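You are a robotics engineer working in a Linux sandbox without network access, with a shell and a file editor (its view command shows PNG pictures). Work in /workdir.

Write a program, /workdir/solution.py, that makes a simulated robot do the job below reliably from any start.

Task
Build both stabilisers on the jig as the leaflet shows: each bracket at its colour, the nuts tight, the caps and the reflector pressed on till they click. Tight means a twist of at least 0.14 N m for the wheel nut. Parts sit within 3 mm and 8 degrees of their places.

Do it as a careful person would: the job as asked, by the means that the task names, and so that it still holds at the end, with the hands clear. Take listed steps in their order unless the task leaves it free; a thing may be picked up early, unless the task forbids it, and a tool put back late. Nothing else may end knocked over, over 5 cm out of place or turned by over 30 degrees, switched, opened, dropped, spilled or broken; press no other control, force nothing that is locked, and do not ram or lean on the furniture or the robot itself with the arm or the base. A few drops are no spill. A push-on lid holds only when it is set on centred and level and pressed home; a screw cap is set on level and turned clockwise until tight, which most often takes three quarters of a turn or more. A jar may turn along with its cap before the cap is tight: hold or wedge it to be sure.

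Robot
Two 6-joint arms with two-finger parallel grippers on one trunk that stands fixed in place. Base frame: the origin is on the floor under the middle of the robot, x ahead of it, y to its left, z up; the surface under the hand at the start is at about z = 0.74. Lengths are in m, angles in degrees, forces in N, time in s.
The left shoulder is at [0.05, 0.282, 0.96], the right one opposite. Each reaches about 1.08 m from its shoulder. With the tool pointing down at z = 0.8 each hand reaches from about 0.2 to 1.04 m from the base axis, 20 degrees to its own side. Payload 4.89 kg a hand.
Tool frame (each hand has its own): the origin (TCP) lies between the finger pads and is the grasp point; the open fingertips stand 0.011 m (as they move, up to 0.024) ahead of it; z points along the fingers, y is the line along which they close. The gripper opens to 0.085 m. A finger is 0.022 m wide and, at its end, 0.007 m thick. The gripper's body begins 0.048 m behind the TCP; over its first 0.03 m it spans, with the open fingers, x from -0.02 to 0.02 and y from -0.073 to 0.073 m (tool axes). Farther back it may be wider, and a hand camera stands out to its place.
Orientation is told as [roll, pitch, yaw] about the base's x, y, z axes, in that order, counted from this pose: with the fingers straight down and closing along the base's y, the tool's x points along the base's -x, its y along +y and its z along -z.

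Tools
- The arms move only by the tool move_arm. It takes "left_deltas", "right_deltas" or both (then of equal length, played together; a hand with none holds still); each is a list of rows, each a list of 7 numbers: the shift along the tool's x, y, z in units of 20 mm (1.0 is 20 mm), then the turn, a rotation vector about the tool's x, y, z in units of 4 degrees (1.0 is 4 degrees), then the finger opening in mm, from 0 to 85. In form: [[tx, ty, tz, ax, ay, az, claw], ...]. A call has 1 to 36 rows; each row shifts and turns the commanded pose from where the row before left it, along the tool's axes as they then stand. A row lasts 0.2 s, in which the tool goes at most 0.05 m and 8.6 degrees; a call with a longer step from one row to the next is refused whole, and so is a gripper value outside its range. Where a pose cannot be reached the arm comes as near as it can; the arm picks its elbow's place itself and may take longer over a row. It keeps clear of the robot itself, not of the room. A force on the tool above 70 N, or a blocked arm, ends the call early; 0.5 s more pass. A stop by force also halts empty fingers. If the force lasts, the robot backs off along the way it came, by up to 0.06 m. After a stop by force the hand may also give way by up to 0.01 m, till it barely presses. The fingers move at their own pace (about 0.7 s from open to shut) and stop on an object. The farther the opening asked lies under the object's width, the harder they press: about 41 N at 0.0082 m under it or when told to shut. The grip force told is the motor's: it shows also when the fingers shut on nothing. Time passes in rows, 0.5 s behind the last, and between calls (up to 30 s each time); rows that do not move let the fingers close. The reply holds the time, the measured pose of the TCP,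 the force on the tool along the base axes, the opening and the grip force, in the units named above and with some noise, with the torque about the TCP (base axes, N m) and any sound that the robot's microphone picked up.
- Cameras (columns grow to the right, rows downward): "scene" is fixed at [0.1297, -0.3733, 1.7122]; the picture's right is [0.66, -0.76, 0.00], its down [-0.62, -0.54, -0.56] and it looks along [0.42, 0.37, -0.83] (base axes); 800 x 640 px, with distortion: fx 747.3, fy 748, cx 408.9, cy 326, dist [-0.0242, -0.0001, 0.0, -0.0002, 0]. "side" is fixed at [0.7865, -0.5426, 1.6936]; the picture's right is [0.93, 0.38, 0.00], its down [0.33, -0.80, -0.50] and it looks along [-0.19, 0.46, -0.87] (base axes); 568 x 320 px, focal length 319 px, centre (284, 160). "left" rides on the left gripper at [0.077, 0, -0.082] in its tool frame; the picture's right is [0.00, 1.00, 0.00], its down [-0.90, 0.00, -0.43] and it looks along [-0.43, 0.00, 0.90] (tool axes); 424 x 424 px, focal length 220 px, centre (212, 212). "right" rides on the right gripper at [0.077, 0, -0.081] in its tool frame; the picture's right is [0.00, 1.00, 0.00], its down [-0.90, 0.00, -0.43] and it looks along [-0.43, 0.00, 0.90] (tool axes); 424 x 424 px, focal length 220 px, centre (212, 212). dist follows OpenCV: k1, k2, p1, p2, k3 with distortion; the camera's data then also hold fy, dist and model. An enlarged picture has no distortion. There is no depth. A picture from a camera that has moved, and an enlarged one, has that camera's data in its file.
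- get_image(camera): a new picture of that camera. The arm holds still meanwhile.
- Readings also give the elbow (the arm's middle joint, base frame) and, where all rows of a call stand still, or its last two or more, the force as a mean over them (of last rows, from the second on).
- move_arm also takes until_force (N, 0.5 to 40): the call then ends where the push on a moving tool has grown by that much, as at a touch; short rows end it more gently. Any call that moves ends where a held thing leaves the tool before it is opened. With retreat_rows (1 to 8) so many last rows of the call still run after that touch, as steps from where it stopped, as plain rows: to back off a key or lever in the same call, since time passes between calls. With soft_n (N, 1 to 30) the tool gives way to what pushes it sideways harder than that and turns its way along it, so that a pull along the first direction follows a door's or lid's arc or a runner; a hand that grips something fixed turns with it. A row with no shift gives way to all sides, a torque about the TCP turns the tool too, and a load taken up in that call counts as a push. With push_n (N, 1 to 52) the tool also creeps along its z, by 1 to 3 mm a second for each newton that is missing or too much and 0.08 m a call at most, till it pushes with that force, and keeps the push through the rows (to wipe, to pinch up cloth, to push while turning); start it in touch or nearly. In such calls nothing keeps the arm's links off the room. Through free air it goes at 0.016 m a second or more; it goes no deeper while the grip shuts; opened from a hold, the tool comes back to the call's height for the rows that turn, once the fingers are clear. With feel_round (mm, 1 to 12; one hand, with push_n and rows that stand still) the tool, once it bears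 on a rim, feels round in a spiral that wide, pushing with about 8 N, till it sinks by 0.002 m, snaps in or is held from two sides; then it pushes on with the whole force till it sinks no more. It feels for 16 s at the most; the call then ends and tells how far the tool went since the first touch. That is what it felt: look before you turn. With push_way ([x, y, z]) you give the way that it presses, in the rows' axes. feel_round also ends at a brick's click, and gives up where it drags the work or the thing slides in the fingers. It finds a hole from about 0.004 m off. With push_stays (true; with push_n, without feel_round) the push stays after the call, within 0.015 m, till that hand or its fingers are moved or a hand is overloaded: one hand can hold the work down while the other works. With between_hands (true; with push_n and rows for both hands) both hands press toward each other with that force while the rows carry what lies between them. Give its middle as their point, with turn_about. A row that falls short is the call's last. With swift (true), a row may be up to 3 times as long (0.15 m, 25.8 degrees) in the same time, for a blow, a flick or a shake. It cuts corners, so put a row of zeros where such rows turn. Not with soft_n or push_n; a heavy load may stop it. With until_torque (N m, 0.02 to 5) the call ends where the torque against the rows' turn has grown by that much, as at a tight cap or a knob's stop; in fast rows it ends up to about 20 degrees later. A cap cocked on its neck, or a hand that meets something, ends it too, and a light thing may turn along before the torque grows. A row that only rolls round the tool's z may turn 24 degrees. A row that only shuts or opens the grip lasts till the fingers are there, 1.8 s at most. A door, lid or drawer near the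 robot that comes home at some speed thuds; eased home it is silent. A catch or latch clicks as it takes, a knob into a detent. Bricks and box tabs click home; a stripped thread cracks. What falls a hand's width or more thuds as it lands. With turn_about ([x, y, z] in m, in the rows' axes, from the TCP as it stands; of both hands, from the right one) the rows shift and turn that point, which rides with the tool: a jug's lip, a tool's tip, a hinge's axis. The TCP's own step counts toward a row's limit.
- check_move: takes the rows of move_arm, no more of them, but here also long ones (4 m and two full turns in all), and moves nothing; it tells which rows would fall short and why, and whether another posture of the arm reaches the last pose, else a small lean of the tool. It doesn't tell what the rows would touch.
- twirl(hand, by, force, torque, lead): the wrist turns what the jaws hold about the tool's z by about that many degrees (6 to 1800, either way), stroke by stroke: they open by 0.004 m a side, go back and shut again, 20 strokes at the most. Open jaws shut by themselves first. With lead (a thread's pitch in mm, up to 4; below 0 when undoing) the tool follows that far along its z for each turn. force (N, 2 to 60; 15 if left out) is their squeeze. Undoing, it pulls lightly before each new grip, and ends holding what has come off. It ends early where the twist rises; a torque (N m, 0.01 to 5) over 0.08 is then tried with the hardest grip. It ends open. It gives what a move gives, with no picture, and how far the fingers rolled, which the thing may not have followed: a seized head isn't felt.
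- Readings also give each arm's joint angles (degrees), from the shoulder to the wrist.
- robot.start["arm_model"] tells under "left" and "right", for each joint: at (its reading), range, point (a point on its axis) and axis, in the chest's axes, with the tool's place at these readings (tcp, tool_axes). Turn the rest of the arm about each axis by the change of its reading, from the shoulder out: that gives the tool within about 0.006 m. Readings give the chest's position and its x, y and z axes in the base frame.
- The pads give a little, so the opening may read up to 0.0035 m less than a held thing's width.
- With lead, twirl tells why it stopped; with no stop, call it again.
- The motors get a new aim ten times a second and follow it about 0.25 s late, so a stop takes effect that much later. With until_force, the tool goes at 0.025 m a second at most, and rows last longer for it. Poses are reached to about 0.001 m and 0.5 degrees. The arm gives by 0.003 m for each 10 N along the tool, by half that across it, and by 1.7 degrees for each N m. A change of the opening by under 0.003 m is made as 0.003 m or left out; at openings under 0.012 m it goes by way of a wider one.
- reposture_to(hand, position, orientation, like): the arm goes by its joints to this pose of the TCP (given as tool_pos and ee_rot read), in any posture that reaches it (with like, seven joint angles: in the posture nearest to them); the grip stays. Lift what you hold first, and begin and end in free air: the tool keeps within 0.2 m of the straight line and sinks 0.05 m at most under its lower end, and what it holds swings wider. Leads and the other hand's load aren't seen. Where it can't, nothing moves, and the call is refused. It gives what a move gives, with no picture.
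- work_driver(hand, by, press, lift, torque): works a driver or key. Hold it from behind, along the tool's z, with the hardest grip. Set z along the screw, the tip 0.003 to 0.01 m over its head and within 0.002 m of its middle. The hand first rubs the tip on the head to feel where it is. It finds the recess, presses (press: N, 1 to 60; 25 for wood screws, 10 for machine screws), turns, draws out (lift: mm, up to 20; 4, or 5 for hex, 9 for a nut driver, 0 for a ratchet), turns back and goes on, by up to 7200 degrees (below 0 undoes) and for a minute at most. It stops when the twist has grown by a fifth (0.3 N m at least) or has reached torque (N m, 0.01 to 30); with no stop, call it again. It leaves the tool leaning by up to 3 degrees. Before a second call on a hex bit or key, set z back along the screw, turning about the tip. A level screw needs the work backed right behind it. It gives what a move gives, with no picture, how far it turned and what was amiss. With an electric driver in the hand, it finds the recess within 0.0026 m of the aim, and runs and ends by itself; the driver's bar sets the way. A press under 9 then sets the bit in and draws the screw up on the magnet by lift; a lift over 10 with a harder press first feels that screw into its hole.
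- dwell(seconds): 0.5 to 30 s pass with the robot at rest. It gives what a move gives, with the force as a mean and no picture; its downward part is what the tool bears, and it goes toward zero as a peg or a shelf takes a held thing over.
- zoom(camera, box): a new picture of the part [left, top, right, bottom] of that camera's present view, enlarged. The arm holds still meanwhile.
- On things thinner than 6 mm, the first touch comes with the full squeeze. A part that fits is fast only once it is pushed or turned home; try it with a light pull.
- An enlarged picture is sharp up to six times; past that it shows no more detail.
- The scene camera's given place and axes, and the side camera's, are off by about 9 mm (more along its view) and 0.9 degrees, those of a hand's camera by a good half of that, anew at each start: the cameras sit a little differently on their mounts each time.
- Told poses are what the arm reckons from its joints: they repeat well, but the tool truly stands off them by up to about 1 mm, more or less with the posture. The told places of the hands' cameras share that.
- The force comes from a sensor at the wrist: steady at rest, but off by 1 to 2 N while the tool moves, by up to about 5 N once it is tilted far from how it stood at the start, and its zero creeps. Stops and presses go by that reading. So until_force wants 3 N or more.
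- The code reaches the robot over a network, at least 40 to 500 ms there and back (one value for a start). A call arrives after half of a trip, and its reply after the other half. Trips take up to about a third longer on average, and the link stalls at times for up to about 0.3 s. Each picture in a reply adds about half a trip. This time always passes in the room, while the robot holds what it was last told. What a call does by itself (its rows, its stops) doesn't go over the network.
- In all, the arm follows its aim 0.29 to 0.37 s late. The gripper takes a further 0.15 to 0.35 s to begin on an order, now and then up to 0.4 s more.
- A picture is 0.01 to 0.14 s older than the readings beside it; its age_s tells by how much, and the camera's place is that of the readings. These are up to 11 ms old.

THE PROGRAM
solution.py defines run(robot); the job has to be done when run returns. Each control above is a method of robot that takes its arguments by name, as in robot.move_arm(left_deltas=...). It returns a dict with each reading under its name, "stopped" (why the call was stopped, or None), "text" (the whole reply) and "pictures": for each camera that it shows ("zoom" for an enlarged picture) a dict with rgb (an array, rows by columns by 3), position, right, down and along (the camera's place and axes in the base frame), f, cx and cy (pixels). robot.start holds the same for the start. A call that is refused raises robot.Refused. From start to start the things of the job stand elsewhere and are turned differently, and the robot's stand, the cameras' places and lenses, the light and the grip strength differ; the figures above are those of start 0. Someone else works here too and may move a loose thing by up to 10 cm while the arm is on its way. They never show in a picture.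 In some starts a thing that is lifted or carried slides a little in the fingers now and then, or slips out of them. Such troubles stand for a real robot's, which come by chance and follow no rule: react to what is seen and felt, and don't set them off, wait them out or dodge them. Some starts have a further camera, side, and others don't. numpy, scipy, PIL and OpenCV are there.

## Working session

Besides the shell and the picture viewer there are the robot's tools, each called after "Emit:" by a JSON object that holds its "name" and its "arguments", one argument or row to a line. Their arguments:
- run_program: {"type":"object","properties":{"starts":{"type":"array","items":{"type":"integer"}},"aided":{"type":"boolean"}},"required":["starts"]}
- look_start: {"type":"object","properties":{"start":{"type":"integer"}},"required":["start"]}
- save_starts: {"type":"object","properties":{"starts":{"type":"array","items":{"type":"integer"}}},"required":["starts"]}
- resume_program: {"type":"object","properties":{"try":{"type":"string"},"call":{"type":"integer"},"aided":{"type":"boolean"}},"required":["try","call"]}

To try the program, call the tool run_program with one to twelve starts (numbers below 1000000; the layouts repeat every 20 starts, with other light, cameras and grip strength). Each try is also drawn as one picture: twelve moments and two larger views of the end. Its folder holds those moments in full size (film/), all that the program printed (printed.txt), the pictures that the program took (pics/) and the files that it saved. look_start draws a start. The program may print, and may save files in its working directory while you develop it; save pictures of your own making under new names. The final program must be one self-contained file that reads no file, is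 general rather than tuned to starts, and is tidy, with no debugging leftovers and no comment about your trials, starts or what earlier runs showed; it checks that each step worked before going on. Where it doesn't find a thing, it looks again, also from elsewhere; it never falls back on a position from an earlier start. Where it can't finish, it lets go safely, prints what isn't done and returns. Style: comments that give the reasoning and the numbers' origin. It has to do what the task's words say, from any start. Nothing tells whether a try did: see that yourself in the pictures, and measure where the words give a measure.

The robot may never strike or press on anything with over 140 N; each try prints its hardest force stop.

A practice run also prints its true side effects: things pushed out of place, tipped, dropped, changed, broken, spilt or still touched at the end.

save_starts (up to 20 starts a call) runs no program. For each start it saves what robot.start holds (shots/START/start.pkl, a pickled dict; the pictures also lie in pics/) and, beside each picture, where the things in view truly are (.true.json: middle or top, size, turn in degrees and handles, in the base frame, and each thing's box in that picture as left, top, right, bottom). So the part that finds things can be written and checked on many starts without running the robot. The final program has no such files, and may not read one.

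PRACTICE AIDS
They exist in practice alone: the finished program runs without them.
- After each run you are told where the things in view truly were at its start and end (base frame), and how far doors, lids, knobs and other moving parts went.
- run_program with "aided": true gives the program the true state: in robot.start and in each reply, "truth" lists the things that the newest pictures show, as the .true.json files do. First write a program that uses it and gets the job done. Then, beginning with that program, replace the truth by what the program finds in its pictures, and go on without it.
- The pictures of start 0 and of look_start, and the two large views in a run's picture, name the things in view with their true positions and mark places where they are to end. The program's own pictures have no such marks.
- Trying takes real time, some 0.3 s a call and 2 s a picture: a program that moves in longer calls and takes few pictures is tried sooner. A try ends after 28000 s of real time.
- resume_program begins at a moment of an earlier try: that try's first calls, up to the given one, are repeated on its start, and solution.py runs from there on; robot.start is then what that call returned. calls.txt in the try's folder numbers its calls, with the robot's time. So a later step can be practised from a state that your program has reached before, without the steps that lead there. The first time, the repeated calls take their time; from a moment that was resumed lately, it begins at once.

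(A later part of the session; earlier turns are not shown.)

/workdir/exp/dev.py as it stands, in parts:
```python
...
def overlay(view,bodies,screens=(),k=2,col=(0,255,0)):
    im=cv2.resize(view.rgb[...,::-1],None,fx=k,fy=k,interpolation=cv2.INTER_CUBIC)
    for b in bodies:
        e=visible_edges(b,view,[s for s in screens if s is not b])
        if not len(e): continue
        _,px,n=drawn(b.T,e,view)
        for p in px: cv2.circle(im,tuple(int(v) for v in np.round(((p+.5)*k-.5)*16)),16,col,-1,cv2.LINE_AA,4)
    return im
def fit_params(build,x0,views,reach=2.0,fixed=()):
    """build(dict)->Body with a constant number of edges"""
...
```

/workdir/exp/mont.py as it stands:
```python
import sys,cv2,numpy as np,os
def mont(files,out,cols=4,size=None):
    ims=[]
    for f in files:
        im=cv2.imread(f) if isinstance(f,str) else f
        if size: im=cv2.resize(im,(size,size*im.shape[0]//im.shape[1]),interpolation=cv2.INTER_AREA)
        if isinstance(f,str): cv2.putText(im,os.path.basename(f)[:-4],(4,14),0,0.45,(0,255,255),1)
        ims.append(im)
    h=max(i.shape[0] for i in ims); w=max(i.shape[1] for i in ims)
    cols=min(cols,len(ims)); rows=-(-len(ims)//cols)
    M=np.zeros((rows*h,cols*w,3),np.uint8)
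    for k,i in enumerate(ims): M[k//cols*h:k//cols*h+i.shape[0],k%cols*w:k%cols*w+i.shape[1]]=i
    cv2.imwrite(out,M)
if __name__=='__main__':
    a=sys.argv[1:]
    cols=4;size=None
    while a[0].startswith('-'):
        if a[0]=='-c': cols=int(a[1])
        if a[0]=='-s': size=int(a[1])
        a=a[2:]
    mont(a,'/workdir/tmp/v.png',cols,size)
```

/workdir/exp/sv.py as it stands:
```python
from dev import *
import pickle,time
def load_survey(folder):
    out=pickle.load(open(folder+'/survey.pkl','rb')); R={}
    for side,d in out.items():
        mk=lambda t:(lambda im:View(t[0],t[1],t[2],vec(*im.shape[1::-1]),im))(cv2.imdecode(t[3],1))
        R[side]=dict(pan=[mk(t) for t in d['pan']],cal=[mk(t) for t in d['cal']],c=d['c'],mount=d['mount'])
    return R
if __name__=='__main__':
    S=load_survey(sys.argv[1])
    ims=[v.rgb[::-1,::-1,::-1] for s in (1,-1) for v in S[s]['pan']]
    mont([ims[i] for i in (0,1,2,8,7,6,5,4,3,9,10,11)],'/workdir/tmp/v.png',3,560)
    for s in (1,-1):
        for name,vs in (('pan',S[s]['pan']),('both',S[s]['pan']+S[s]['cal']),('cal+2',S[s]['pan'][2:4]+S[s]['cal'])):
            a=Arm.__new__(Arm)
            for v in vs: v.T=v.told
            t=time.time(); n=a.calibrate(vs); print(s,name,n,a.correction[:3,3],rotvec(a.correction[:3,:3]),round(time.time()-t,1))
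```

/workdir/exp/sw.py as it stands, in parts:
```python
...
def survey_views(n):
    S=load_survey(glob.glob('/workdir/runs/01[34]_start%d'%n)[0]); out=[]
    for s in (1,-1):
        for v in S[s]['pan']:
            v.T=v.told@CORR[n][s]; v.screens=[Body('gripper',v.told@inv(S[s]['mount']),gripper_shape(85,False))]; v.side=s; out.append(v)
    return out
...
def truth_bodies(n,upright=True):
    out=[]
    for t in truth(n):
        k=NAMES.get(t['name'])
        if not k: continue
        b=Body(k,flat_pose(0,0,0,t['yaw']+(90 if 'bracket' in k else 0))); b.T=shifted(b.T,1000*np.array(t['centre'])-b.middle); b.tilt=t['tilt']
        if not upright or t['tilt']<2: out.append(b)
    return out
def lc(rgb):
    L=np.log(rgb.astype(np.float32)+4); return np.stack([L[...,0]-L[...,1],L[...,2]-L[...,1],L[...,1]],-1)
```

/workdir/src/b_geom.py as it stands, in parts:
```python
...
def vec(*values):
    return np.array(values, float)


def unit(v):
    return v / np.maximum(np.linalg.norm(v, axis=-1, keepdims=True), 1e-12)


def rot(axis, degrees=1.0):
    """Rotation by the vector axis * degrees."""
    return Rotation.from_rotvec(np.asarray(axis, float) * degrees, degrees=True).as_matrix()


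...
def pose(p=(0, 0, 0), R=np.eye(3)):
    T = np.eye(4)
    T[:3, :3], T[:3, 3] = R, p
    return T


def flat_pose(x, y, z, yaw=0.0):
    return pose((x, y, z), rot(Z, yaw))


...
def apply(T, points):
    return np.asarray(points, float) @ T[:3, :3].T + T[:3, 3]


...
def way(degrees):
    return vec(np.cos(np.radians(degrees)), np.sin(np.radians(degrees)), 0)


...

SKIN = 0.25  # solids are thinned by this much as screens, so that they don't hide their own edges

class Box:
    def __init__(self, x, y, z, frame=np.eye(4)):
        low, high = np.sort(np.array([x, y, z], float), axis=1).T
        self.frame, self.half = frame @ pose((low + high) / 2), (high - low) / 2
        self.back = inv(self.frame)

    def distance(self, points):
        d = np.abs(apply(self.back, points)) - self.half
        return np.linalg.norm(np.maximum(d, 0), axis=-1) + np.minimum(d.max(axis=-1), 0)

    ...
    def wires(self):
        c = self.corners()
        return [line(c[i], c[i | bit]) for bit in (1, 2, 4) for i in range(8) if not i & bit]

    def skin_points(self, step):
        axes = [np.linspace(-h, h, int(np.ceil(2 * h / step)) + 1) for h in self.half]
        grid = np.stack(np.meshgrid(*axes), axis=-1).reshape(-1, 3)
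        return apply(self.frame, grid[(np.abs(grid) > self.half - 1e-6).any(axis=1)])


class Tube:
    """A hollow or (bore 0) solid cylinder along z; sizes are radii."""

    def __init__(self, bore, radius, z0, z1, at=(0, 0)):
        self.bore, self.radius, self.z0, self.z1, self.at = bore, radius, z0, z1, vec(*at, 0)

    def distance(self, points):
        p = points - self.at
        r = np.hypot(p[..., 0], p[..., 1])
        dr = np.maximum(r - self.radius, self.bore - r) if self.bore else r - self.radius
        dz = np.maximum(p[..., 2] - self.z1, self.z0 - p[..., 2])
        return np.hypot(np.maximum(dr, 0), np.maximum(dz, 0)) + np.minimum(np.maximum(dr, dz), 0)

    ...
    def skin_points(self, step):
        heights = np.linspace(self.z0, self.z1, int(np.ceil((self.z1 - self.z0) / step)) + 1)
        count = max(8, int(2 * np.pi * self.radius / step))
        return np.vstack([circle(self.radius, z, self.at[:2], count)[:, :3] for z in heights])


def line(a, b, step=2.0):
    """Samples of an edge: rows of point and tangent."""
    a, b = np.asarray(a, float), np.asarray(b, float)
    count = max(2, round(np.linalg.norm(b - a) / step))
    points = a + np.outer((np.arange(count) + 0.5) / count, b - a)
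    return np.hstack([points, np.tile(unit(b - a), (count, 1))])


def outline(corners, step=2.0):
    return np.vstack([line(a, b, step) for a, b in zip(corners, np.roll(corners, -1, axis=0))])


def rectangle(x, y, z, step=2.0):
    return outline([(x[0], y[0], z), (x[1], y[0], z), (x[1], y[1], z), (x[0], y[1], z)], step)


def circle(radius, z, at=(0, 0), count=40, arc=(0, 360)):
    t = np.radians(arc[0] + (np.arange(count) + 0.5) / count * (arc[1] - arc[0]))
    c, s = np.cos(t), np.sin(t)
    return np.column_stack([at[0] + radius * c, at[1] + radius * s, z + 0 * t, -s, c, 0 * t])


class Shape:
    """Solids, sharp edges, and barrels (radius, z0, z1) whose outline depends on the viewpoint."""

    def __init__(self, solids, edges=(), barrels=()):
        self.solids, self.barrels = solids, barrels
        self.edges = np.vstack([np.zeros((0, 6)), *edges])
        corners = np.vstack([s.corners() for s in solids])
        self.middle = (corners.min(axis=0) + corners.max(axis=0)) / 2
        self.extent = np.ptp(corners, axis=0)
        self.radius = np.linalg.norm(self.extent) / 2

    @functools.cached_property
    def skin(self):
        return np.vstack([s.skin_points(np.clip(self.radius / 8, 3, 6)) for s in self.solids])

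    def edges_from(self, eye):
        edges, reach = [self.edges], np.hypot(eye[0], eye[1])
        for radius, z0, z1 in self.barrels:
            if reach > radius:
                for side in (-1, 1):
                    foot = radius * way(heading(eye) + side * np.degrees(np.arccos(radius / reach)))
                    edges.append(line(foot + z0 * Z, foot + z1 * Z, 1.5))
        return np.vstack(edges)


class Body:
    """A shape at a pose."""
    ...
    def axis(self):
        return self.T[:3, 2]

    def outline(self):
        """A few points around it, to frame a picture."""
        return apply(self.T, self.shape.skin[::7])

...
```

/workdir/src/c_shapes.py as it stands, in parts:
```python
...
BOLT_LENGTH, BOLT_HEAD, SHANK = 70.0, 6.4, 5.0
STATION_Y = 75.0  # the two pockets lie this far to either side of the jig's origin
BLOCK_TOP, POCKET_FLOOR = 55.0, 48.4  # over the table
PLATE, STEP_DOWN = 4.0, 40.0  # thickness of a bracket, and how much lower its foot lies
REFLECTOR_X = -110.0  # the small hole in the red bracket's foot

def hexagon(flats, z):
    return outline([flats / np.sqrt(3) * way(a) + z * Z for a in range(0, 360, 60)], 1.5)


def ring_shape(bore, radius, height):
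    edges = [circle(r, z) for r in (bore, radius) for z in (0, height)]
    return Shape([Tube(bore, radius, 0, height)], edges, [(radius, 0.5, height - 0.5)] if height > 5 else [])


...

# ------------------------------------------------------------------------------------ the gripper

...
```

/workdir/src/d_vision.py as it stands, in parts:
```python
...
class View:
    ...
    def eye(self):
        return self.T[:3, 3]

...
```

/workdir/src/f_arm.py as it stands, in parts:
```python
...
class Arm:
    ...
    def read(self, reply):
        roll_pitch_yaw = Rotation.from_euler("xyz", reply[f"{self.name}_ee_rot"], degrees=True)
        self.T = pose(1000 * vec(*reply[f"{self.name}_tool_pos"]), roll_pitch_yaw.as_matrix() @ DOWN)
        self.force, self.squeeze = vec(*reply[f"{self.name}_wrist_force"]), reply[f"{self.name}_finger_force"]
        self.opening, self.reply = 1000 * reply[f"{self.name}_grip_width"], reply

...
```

View /workdir/tmp/v.png

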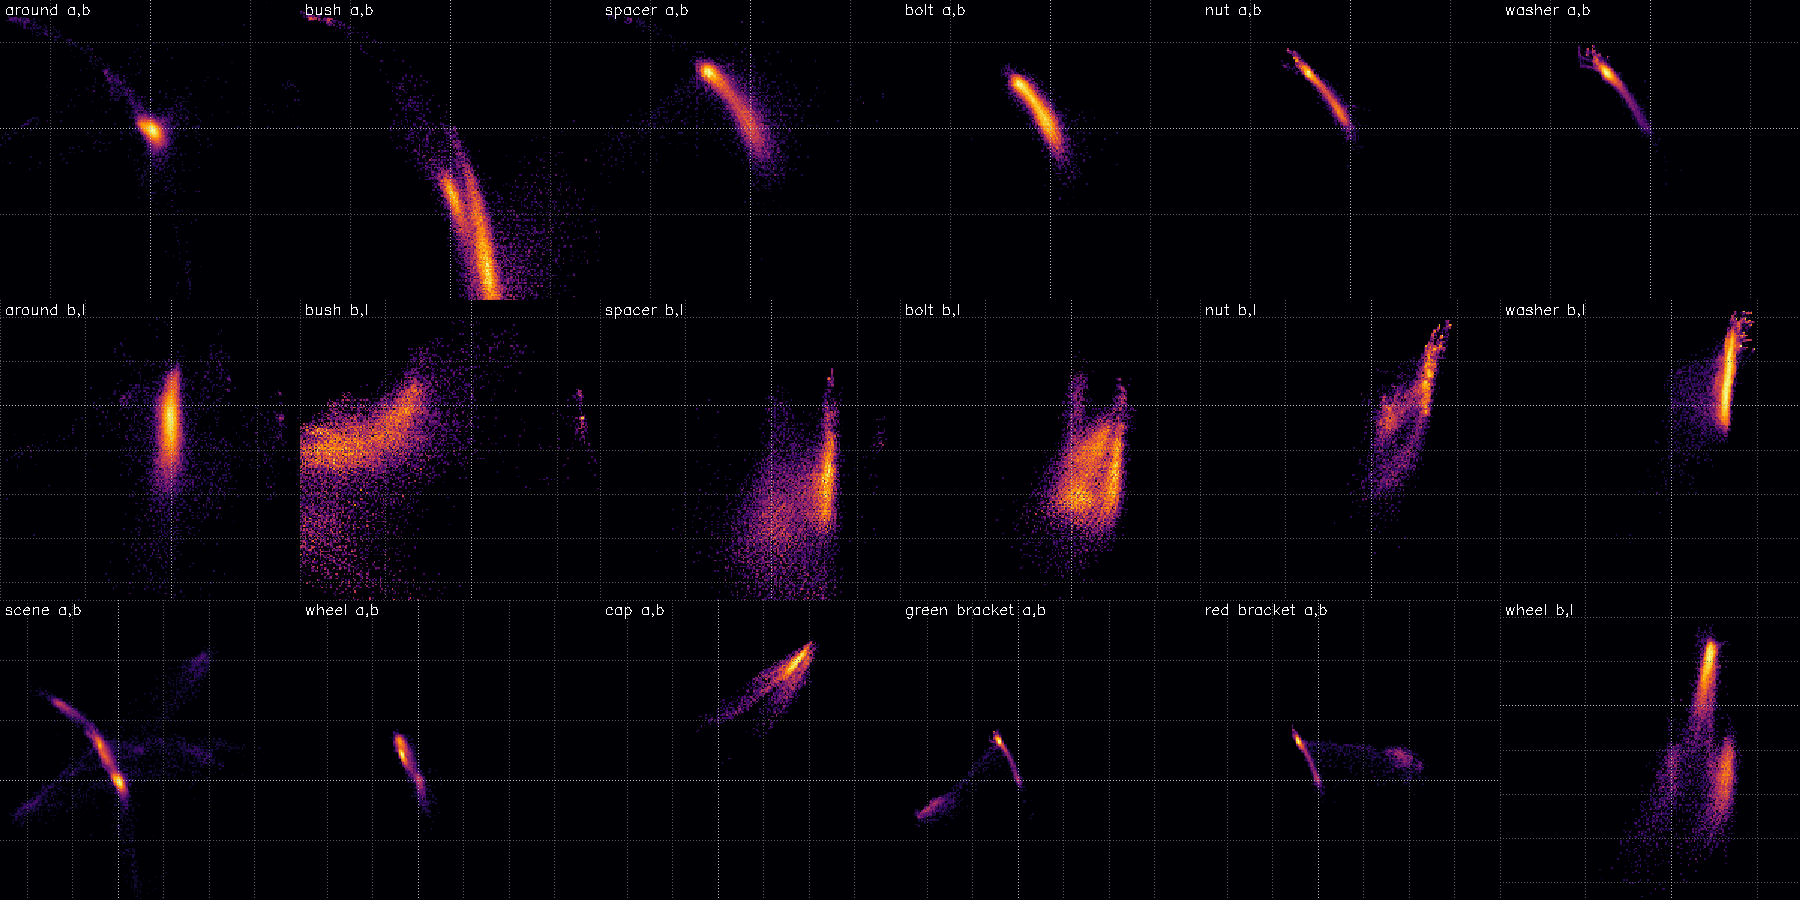

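```bash
cd /workdir/exp && cat > o1.py <<'E'
from sw import *
def warp(v,im,z,x0=250,y0=-750,st=1.5,size=(600,900)):
    K=np.array([[v.f,0,v.centre[0]-.5],[0,v.f,v.centre[1]-.5],[0,0,1]])
    H=K@v.T[:3,:3].T@np.column_stack([st*X,st*Y,vec(x0,y0,z)-v.eye])
    return cv2.warpPerspective(im,H,size,flags=cv2.INTER_LINEAR|cv2.WARP_INVERSE_MAP)
ims=[]
for n in map(int,sys.argv[1:]):
    V=survey_views(n); ref={s:np.median(np.vstack([lc(v.rgb[::8,::8]).reshape(-1,3) for v in V if v.side==s]),0) for s in (1,-1)}
    A=[];W=[]
    for v in V:
        c=lc(cv2.GaussianBlur(v.rgb,(0,0),1.0)); c[...,:2]-=ref[v.side][:2]; w=c[::4,::4].reshape(-1,3); c[...,2]-=np.median(w[np.hypot(w[:,0],w[:,1])<.08,2])
        m=np.ones(c.shape[:2],np.float32); m[-130:]=0
        w=warp(v,m,749); A.append(np.where(w[...,None]>.99,warp(v,c,749),np.nan))
    import warnings; warnings.simplefilter('ignore')
    M=np.nan_to_num(np.nanmedian(A,0))
    for im in (128+M[...,[2,2,2]]*200,np.dstack([128+M[...,1]*900,128+0*M[...,0],128+M[...,0]*900])):
        ims.append(np.clip(im,0,255).astype(np.uint8).transpose(1,0,2)[::-1,::-1].copy())
mont(ims,'/workdir/tmp/v.png',2)
E
python3 o1.py 7 15
```

```text
(no output)
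```

View /workdir/tmp/v.png

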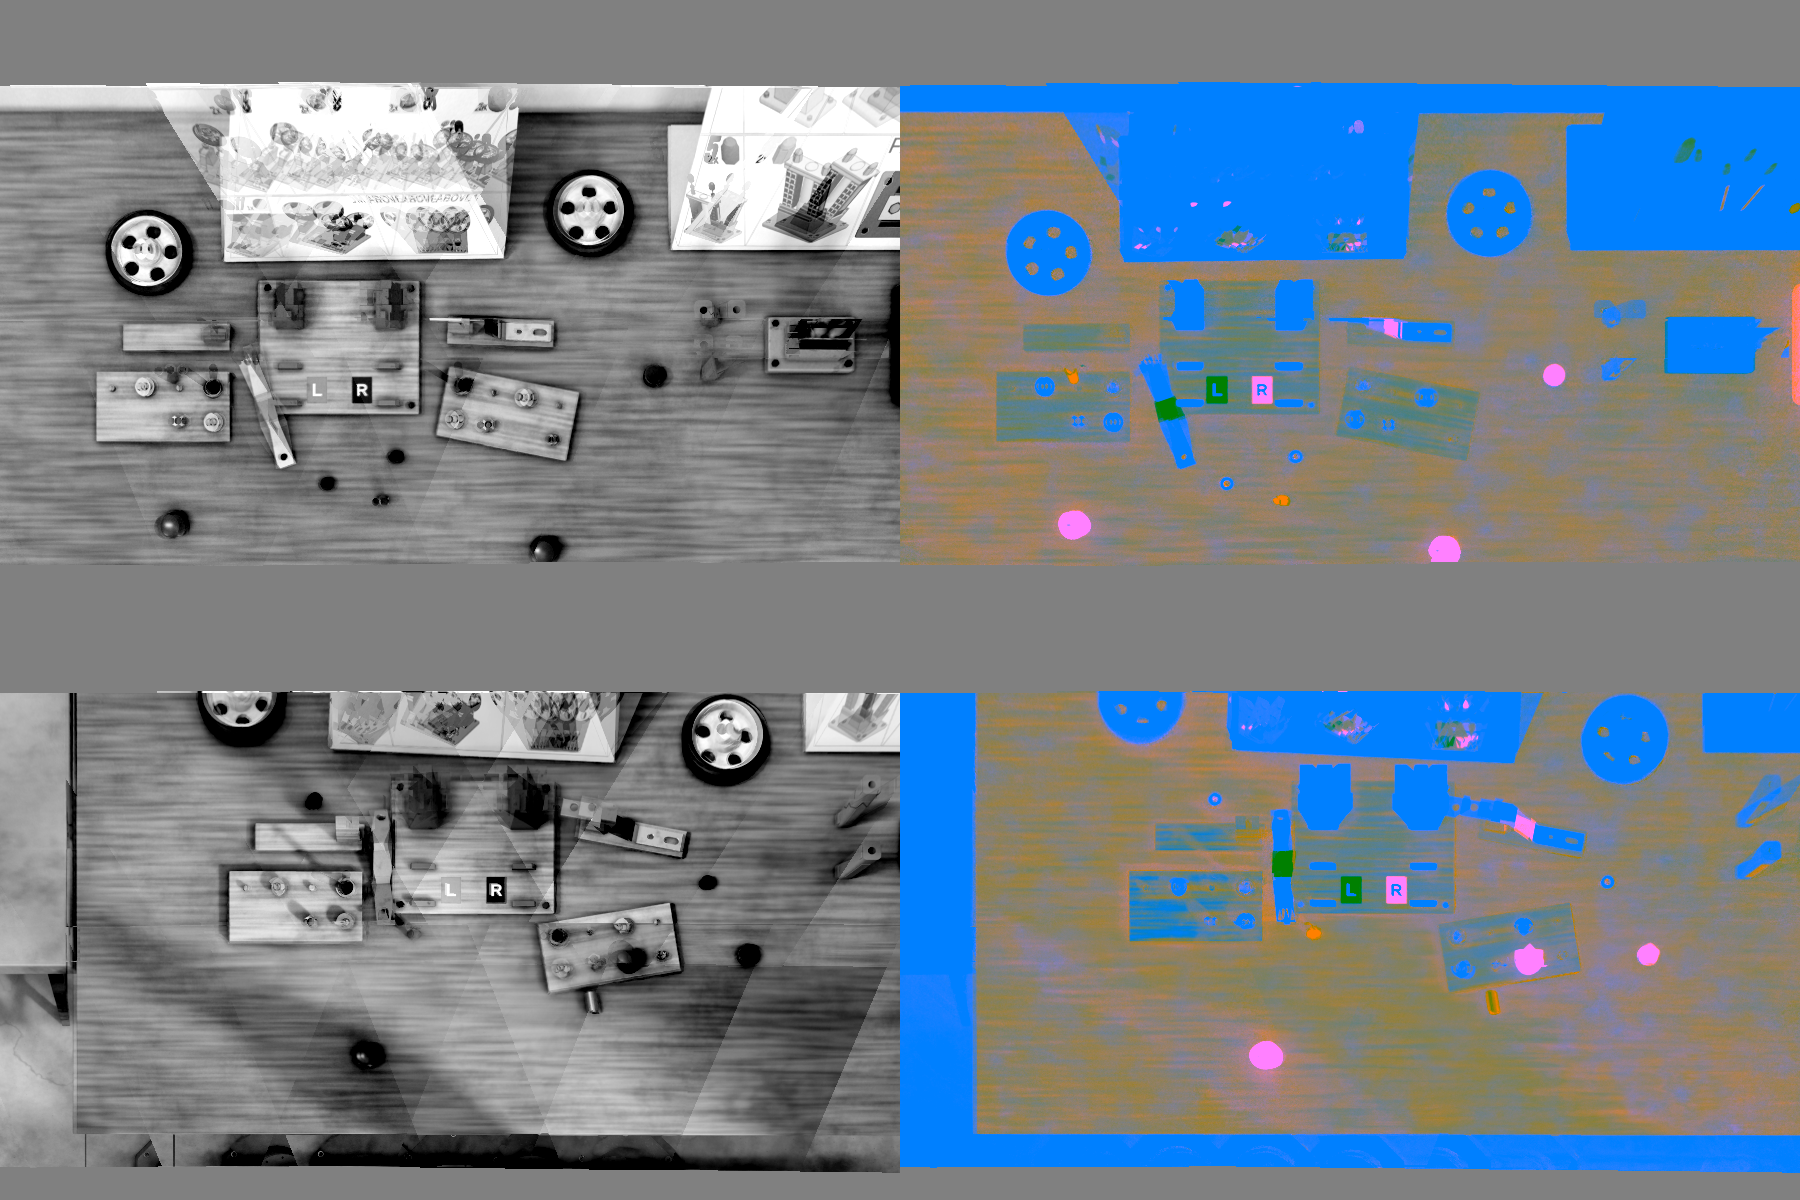

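```bash
cd /workdir/exp && cat > l1.py <<'E'
from sw import *
V=survey_views(7)
def leaf(x):
    F=pose(R=rot(Y,x['lean'])); w=x['w']/2
    E=[line(apply(F,(0,-w,0.5)),apply(F,(0,w,0.5)),5)]+[line(apply(F,(0,s*w,5)),apply(F,(0,s*w,100)),4) for s in (1,-1)]
    E+=[line((60,s*x['fw']/2,1),(150,s*x['fw']/2,1),4) for s in (1,-1)]+[line((x['d'],s*150,1),(x['d'],s*200,1),4) for s in (1,-1)]
    return Body('leaflet',flat_pose(x['x'],x['y'],740,x['yaw']),Shape([Box((0.3,3),(-w,w),(0,297),F)],E))
b=fit_params(leaf,dict(x=761,y=53,yaw=0.5,w=420,lean=22,fw=420,d=195),V,reach=10)
b2=fit_params(leaf,dict(x=776,y=-616,yaw=0,w=420,lean=22,fw=420,d=190),V,reach=10)
mont([overlay(V[i],[b,b2],k=1)[::-1,::-1] for i in (0,2,7,6)],'/workdir/tmp/v.png',2,800)
for n in range(20):
    B=truth_bodies(n,False); P=np.array([b.middle for b in B]); print(n,P.min(0),P.max(0))
E
python3 l1.py
```

```text
{'x': 762.43, 'y': 53.13, 'yaw': 0.87, 'w': 419.73, 'lean': 26.78, 'fw': 417.84, 'd': 191.08} agree 0.5
{'x': 777.64, 'y': -618.88, 'yaw': 0.05, 'w': 419.98, 'lean': 27.32, 'fw': 420.25, 'd': 190.81} agree 0.71
0 [ 366. -268.  746.] [818. 411. 785.]
1 [ 431. -298.  746.] [841. 429. 785.]
2 [ 469. -362.  746.] [932. 405. 785.]
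3 [ 405. -485.  746.] [950. 238. 785.]
4 [ 484. -314.  746.] [850. 455. 785.]
5 [ 605. -410.  746.] [1035.  408.  785.]
6 [ 568. -453.  754.] [933. 275. 785.]
7 [ 363. -286.  746.] [829. 380. 785.]
8 [ 569. -482.  754.] [992. 339. 785.]
9 [ 409. -341.  746.] [880. 341. 785.]
10 [ 354. -356.  746.] [821. 306. 785.]
11 [ 539. -476.  746.] [884. 329. 785.]
12 [ 521. -288.  746.] [953. 429. 785.]
13 [ 368. -406.  754.] [803. 358. 785.]
14 [ 493. -481.  746.] [875. 223. 785.]
15 [ 466. -484.  746.] [998. 238. 785.]
16 [ 480. -346.  746.] [943. 312. 785.]
17 [ 414. -357.  746.] [889. 280. 785.]
18 [ 466. -389.  746.] [873. 371. 785.]
19 [ 418. -318.  746.] [842. 454. 785.]
```

View /workdir/tmp/v.png

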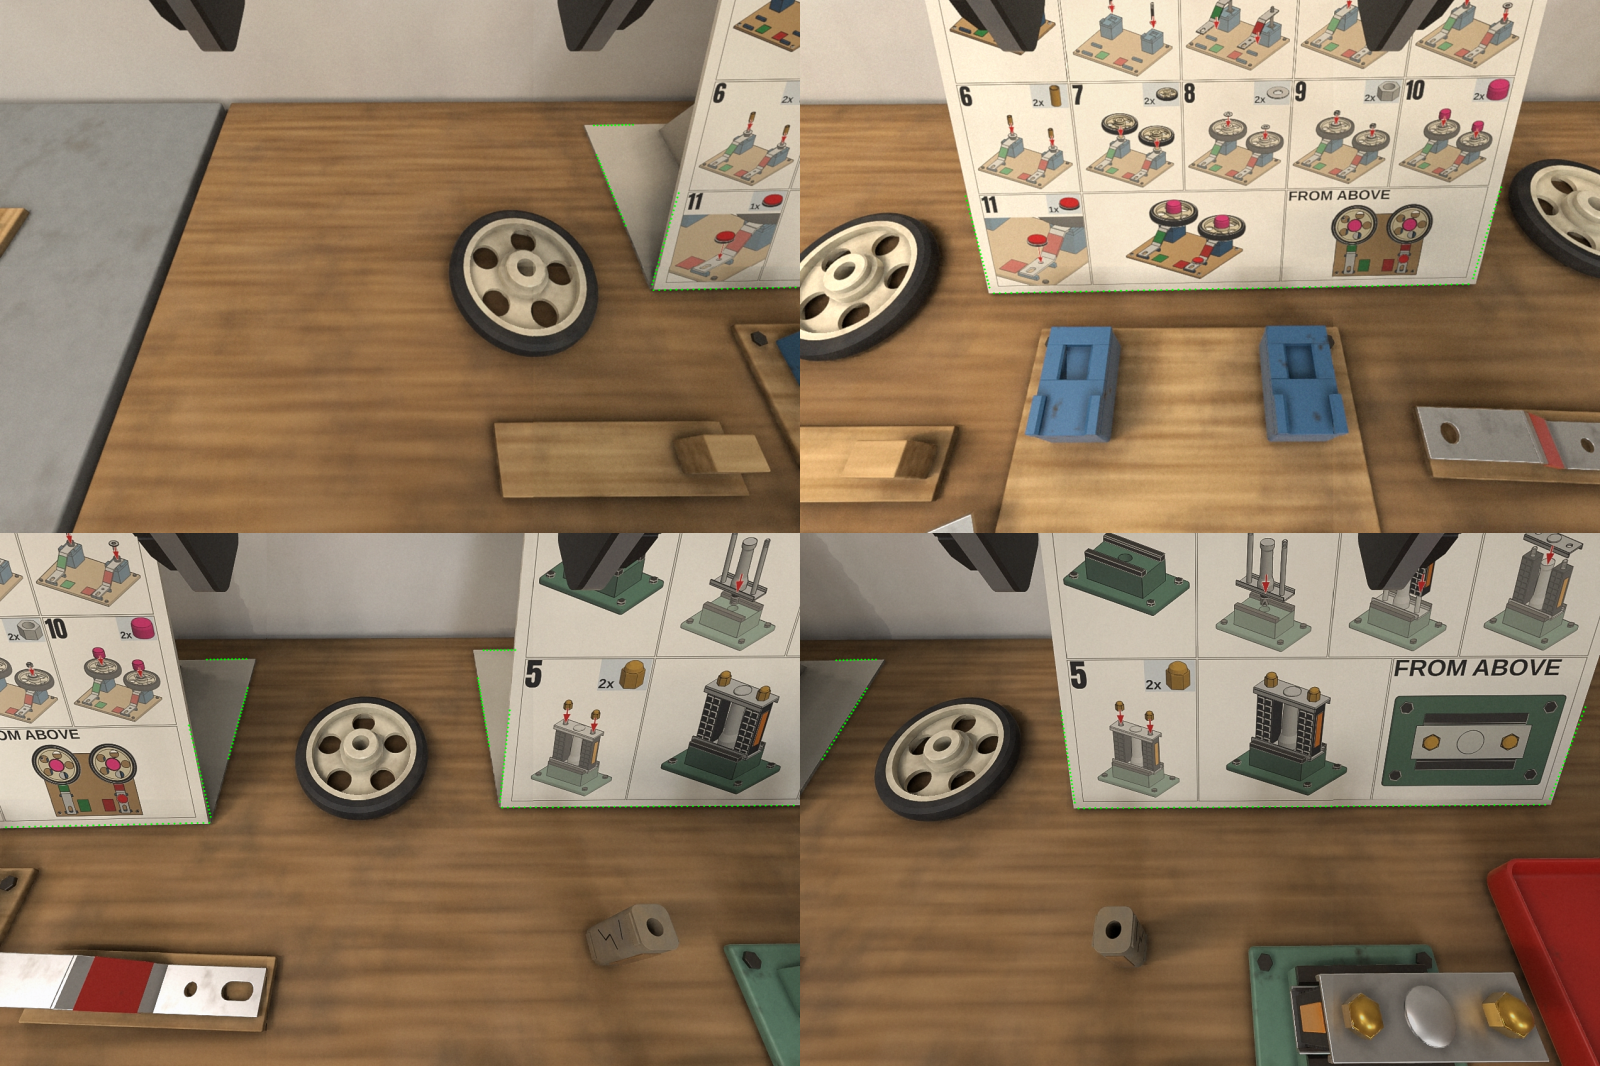

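```bash
cd /workdir/exp && sed -i 's/lean=22/lean=30/g; s/reach=10/reach=4/g; s/x=761/x=762.4/; s/y=-616/y=-618.9/; s/x=776/x=777.6/; /^for n in range/,$d' l1.py && python3 l1.py && cd /workdir && python3 - <<'E'
s=open('src/b_geom.py').read()
s=s.replace('''    def __init__(self, x, y, z, frame=np.eye(4)):
        low, high = np.sort(np.array([x, y, z], float), axis=1).T
        self.frame, self.half = frame @ pose((low + high) / 2), (high - low) / 2
''','''    def __init__(self, x, y, z, frame=np.eye(4), colour=None):
        low, high = np.sort(np.array([x, y, z], float), axis=1).T
        self.frame, self.half, self.colour = frame @ pose((low + high) / 2), (high - low) / 2, colour
''')
s=s.replace('''        return apply(self.frame, grid[(np.abs(grid) > self.half - 1e-6).any(axis=1)])
''','''        return apply(self.frame, grid[(np.abs(grid) > self.half - 1e-6).any(axis=1)])

    def patches(self, step):
        """Rows of middle, and normal times area, that tile the surface."""
        counts, rows = np.maximum(np.round(2 * self.half / step), 1), []
        for face, sign in itertools.product(range(3), (1, -1)):
            axes = [[sign * h] if i == face else h * centres(n) for i, (h, n) in enumerate(zip(self.half, counts))]
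            grid = apply(self.frame, np.stack(np.meshgrid(*axes), axis=-1).reshape(-1, 3))
            area = 4 * np.prod(np.delete(self.half, face)) / len(grid)
            rows.append(np.hstack([grid, np.tile(sign * area * self.frame[:3, face], (len(grid), 1))]))
        return np.vstack(rows)
''')
s=s.replace('''    def __init__(self, bore, radius, z0, z1, at=(0, 0)):
        self.bore, self.radius, self.z0, self.z1, self.at = bore, radius, z0, z1, vec(*at, 0)
''','''    def __init__(self, bore, radius, z0, z1, at=(0, 0), colour=None):
        self.bore, self.radius, self.z0, self.z1, self.at, self.colour = bore, radius, z0, z1, vec(*at, 0), colour
''')
s=s.replace('''        return np.vstack([circle(self.radius, z, self.at[:2], count)[:, :3] for z in heights])
''','''        return np.vstack([circle(self.radius, z, self.at[:2], count)[:, :3] for z in heights])

    def patches(self, step):
        """As for a box.  A deep bore counts as filled, since one sees its wall."""
        length, rows = self.z1 - self.z0, []
        bore = self.bore if length < 2 * self.bore else 0

        def ring(radius, z, width, normal):
            points = circle(radius, z, count=max(5, round(2 * np.pi * radius / step)))[:, :3]
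            normals = unit(points * (1, 1, 0)) if normal is None else np.tile(normal, (len(points), 1))
            rows.append(np.hstack([points + self.at, normals * 2 * np.pi * radius * width / len(points)]))

        count = max(1, round(length / step))
        for z in self.z0 + length * (1 + centres(count)) / 2:
            ring(self.radius, z, length / count, None)
        count = max(1, round((self.radius - bore) / step))
        for radius in bore + (self.radius - bore) * (1 + centres(count)) / 2:
            ring(radius, self.z0, (self.radius - bore) / count, -Z)
            ring(radius, self.z1, (self.radius - bore) / count, Z)
        return np.vstack(rows)
''')
s=s.replace('''SKIN = 0.25''','''def centres(count):
    """The middles of so many equal parts of -1..1."""
    return (2 * np.arange(count) + 1) / count - 1


SKIN = 0.25''')
s=s.replace('''    def __init__(self, solids, edges=(), barrels=()):
        self.solids, self.barrels = solids, barrels
''','''    def __init__(self, solids, edges=(), barrels=(), backdrop=()):
        self.solids, self.barrels, self.backdrop = solids, barrels, backdrop
''')
s=s.replace('''    """Solids, sharp edges, and barrels (radius, z0, z1) whose outline depends on the viewpoint."""''','''    """Solids, sharp edges, barrels (radius, z0, z1) whose outline depends on the viewpoint, and a
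    backdrop: solids that stand for what is seen right beside it."""''')
s=s.replace('''    def edges_from(self, eye):''','''    @functools.cached_property
    def paint(self):
        """Some 400 patches on the coloured faces, and their colours."""
        painted = [s for s in (*self.solids, *self.backdrop) if s.colour]
        step = np.sqrt(sum(np.linalg.norm(s.patches(50)[:, 3:], axis=1).sum() for s in painted) / 400)
        patches, colours = [], []
        for solid in painted:
            rows = solid.patches(step)
            outside = rows[:, :3] + 0.1 * unit(rows[:, 3:])
            patches.append(rows[np.min([s.distance(outside) for s in self.solids], axis=0) > 0])
            colours += [solid.colour] * len(patches[-1])
        return np.vstack(patches), colours

    def edges_from(self, eye):''')
open('src/b_geom.py','w').write(s)

s=open('src/c_shapes.py').read()
a=s.index('def ring_shape'); b=s.index('# ------------------------------------------------------------------------------------ the gripper')
s=s[:a]+'''def ring_shape(bore, radius, height, colour):
    edges = [circle(r, z) for r in (bore, radius) for z in (0, height)]
    return Shape([Tube(bore, radius, 0, height, colour=colour)], edges, [(radius, 0.5, height - 0.5)] if height > 5 else [])


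def hex_corners(z):
    return [17 / np.sqrt(3) * way(a) + z * Z for a in range(0, 360, 60)]


def hex_edges(z0, z1):
    return [outline(hex_corners(z0), 1.5), outline(hex_corners(z1), 1.5), *map(line, hex_corners(z0), hex_corners(z1))]


def bolt_shape():
    """Three crossed boxes make the head, with its corners on the x axis."""
    head = [Box((-4.9, 4.9), (-8.5, 8.5), (0, BOLT_HEAD), flat_pose(0, 0, 0, a)) for a in (0, 60, 120)]
    tip = BOLT_LENGTH - 1.4  # the chamfer begins here
    solids = [*head, Tube(0, 8.5, 0, BOLT_HEAD, colour="dark"), Tube(0, 4.9, 0, tip, colour="dark"), Tube(0, 3.6, 0, BOLT_LENGTH)]
    return Shape(solids, [*hex_edges(0, BOLT_HEAD), circle(4.85, tip)], [(4.85, BOLT_HEAD + 1, tip - 1)])


def nut_shape():
    walls = [Box((-4.9, 4.9), (5.4, 8.5), (0, 10), flat_pose(0, 0, 0, a)) for a in range(0, 360, 60)]
    return Shape([Tube(5.4, 8.5, 0, 10, colour="light"), *walls], [*hex_edges(0, 10), *(circle(5.5, z, count=30) for z in (0, 10))])


def wheel_shape():
    solids = [Tube(7.8, 16, 0, 30, colour="light"), Tube(7.8, 20, 0, 22, colour="light"), Tube(20, 46, 8, 14),
              Tube(45.7, 51, 0, 21, colour="light"), Tube(51, 57, 0, 21, colour="dark"), Tube(51, 62.3, 4, 16.6, colour="dark")]
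    edges = [circle(7.8, 30), circle(16, 30, count=60), circle(7.8, 0), circle(20, 0, count=60)]
    for face, tread in ((21, 16.6), (0, 4)):
        edges += [circle(51, face, count=120), circle(45.7, face, count=60), circle(62.2, tread, count=90)]
    return Shape(solids, edges, [(16, 23, 29)])


def cap_shape():
    solids = [Tube(16, 19.5, 0, 21, colour="pink"), Tube(0, 18, 20, 24.5, colour="pink"), Tube(0, 10, 24, 27, colour="pink")]
    return Shape(solids, [circle(18.05, 24.5, count=60), circle(19.45, 0, count=60), circle(16.1, 0, count=60)], [(19.5, 1, 21)])


def reflector_shape():
    """Origin under the disc, where the stem begins."""
    return Shape([Tube(0, 15.9, 0, 4.8, colour="dark"), Tube(0, 14.9, 4, 8.9, colour="red"), Tube(0, 3.6, -7, 0, colour="dark")],
                 [circle(15.9, 0.2, count=50), circle(14.95, 5, count=50), circle(14.85, 8.9, count=50), circle(3.5, -6.9, count=12)],
                 [(16, 0.5, 4.5), (15, 5.5, 8.5), (3.6, -6, -1)])


SLOPE = pose((-90.6, 0, PLATE - STEP_DOWN), rot(Y, -45))  # on the bracket's upper face, x up the slope


def bracket_shape(colour):
    """Origin under the bolt hole; the foot lies towards -x."""
    top, foot, across, band = PLATE, PLATE - STEP_DOWN, (-13, 13), (10.2, 46.8)
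    solids = [Box((-50.6, 16), across, (0, top), colour="light"), Box((-158, -90.6), across, (foot - PLATE, foot), colour="light")]
    solids += [Box(x, across, (-PLATE, 0), SLOPE, c) for x, c in (((0, band[0]), "light"), (band, colour), ((band[1], 56.6), "light"))]
    side = [(16, top), (-50.6, top), (-90.6, foot), (-158, foot)]
    under = [(16, 0), (-48.9, 0), (-88.9, foot - PLATE), (-158, foot - PLATE)]
    edges = [outline([(x, 13, z) for x, z in face] + [(x, -13, z) for x, z in face[::-1]], 3) for face in (side, under)]
    for down in (0, PLATE):
        edges += [circle(5.55, top - down, count=30), circle(5, foot - down, (-147, 0), 12, (90, 270)),
                  circle(5, foot - down, (-136.2, 0), 12, (-90, 90))]
        edges += [line(apply(SLOPE, (x, -13, -down)), apply(SLOPE, (x, 13, -down)), 1.5) for x in band]
        edges += [circle(4, foot - down, (REFLECTOR_X, 0), 20)] if colour == "red" else []
    return Shape(solids, edges)


def stand_shape():
    """The wooden rest of a bracket; origin on the table under the bolt hole of a bracket that lies on it."""
    block = Box((-41, -7), (-9, 9), (8, 48), colour="pale")
    return Shape([Box((-162, -2), (-20, 20), (0, 8), colour="pale"), block], [rectangle((-162, -2), (-20, 20), 8, 3), *block.wires()])


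def jig_shape():
    """Origin on the table midway between the pockets, x away from the rails."""
    solids, edges = [Box((-165, 28), (-119, 119), (0, 8), colour="pale")], [rectangle((-165, 28), (-119, 119), 8, 6)]
    blue = functools.partial(Box, colour="blue")
    for side, label in ((1, "green"), (-1, "red")):
        y, top = side * STATION_Y, BLOCK_TOP
        width = (y - 21, y + 21)
        solids += [blue((-40, 22), width, (8, POCKET_FLOOR)), blue((-40, -10.6), width, (8, top)), blue((10.6, 22), width, (8, top)),
                   Box((-150, -110), (19 * side, 49 * side), (7, 8.1), colour=label)]
        edges += [rectangle((-40, 22), width, top), rectangle((-40, 22), width, 8), rectangle((-150, -110), (19 * side, 49 * side), 8)]
        edges += [line((x, y - 8.8, top), (x, y + 8.8, top), 1) for x in (-10.6, 10.6)]
        for s in (1, -1):
            solids += [Box((-10.6, 10.6), (y + 8.8 * s, y + 21 * s), (8, top - 1.5)),
                       blue((-10.6, 10.6), (y + 10.3 * s, y + 21 * s), (8, top)),
                       Box((-40, -20), (y + 13.5 * s, y + 21 * s), (top, top + 4)),
                       blue((-40, -20), (y + 15.6 * s, y + 21 * s), (top, top + 6))]
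            edges += [rectangle((-40, -20), (y + 15.6 * s, y + 21 * s), top + 6), line((-10, y + 10.3 * s, top), (10, y + 10.3 * s, top))]
            edges += [line((x, y + 21 * s, 8), (x, y + 21 * s, top)) for x in (-40, 22)]
        for x in (-151, -95.5):  # the rails under the bracket's foot
            solids.append(blue((x - 4, x + 4), (y - 18.5, y + 18.5), (8, 15)))
            edges.append(rectangle((x - 4, x + 4), (y - 18.5, y + 18.5), 13))
        solids += [Tube(0, 6, 8, 12, (x, 109 * side), "dark") for x in (-153, 16)]  # screw heads
    return Shape(solids, edges)


def board_shape(side):
    """Origin on the table under the bolt's socket; x runs outwards, and y is mirrored on the right."""
    x, y = (-23, 174), (-25 * side, 77 * side)
    pegs = [Tube(10.5, 14.5, 10, 16), Tube(0, 4, 10, 16, (50, 0)), Tube(0, 4, 10, 16, (150, 0))]
    for at in (100, 0), (0, 52 * side), (50, 52 * side):  # two washers and a nut lie on these
        pegs += [Tube(0, 7.5, 10, 18, at), Tube(0, 4, 18, 24, at)]
    if side < 0:
        pegs.append(Tube(4.2, 8.5, 10, 16, (150, -52)))  # a socket for the reflector's stem
    edges = [circle(r, peg.z1, peg.at[:2], round(3 * r)) for peg in pegs for r in (peg.bore, peg.radius) if r]
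    return Shape([Box(x, y, (0, 10), colour="pale"), *pegs], [rectangle(x, y, 10, 3), *edges])


def leaflet_shape():
    """An A3 sheet that leans back from a foot plate; origin in the middle of its lower edge."""
    lean, width = pose(R=rot(Y, 29)), (-210, 210)
    solids = [Box((0, 4), width, (0, 60), lean, "light"), Box((0, 4), width, (60, 297), lean), Box((2, 190), width, (0, 3)),
              Box((100, 190), (-150, 150), (0, 160))]
    bare = [Box((-22, -2), width, (-1, 0), colour="wood"), *(Box((-20, 40), (212 * s, 232 * s), (-1, 0), colour="wood") for s in (1, -1))]
    edges = [line((0, -210, 0.5), (0, 210, 0.5), 5), *(line((0, y, 0), apply(lean, (0, y, 80)), 3) for y in width)]
    return Shape(solids, edges, backdrop=bare)


SHAPES = {
    "bolt": bolt_shape(), "nut": nut_shape(), "wheel": wheel_shape(), "cap": cap_shape(), "reflector": reflector_shape(),
    "washer": ring_shape(5.9, 14, 2, "light"), "spacer": ring_shape(6, 9.9, 12, "dark"), "bush": ring_shape(5.4, 7.45, 31, "brass"),
    "green bracket": bracket_shape("green"), "red bracket": bracket_shape("red"), "stand": stand_shape(),
    "jig": jig_shape(), "left board": board_shape(1), "right board": board_shape(-1), "leaflet": leaflet_shape(),
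}


'''+s[b:]
s=s.replace('''def hexagon(flats, z):
    return outline([flats / np.sqrt(3) * way(a) + z * Z for a in range(0, 360, 60)], 1.5)


''','')
open('src/c_shapes.py','w').write(s)
E
cd exp && python3 -c "
from dev import *
for k,s in SHAPES.items():
    if k!='pads': p,c=s.paint; print(k,len(p),len(s.edges),set(c))"
```

```text
{'x': 762.43, 'y': 53.13, 'yaw': 0.87, 'w': 419.72, 'lean': 26.82, 'fw': 417.84, 'd': 191.1} agree 0.5
{'x': 777.64, 'y': -618.83, 'yaw': 0.05, 'w': 419.88, 'lean': 27.33, 'fw': 420.15, 'd': 190.81} agree 0.71
bolt 333 142 {'dark'}
nut 192 174 {'light'}
wheel 236 740 {'light', 'dark'}
cap 334 180 {'pink'}
reflector 257 162 {'dark', 'red'}
washer 411 160 {'light'}
spacer 410 160 {'dark'}
bush 422 160 {'brass'}
green bracket 440 466 {'green', 'light'}
red bracket 440 506 {'light', 'red'}
stand 342 316 {'pale'}
jig 394 1284 {'blue', 'dark', 'red', 'green', 'pale'}
left board 373 402 {'pale'}
right board 371 441 {'pale'}
leaflet 436 138 {'wood', 'light'}
```

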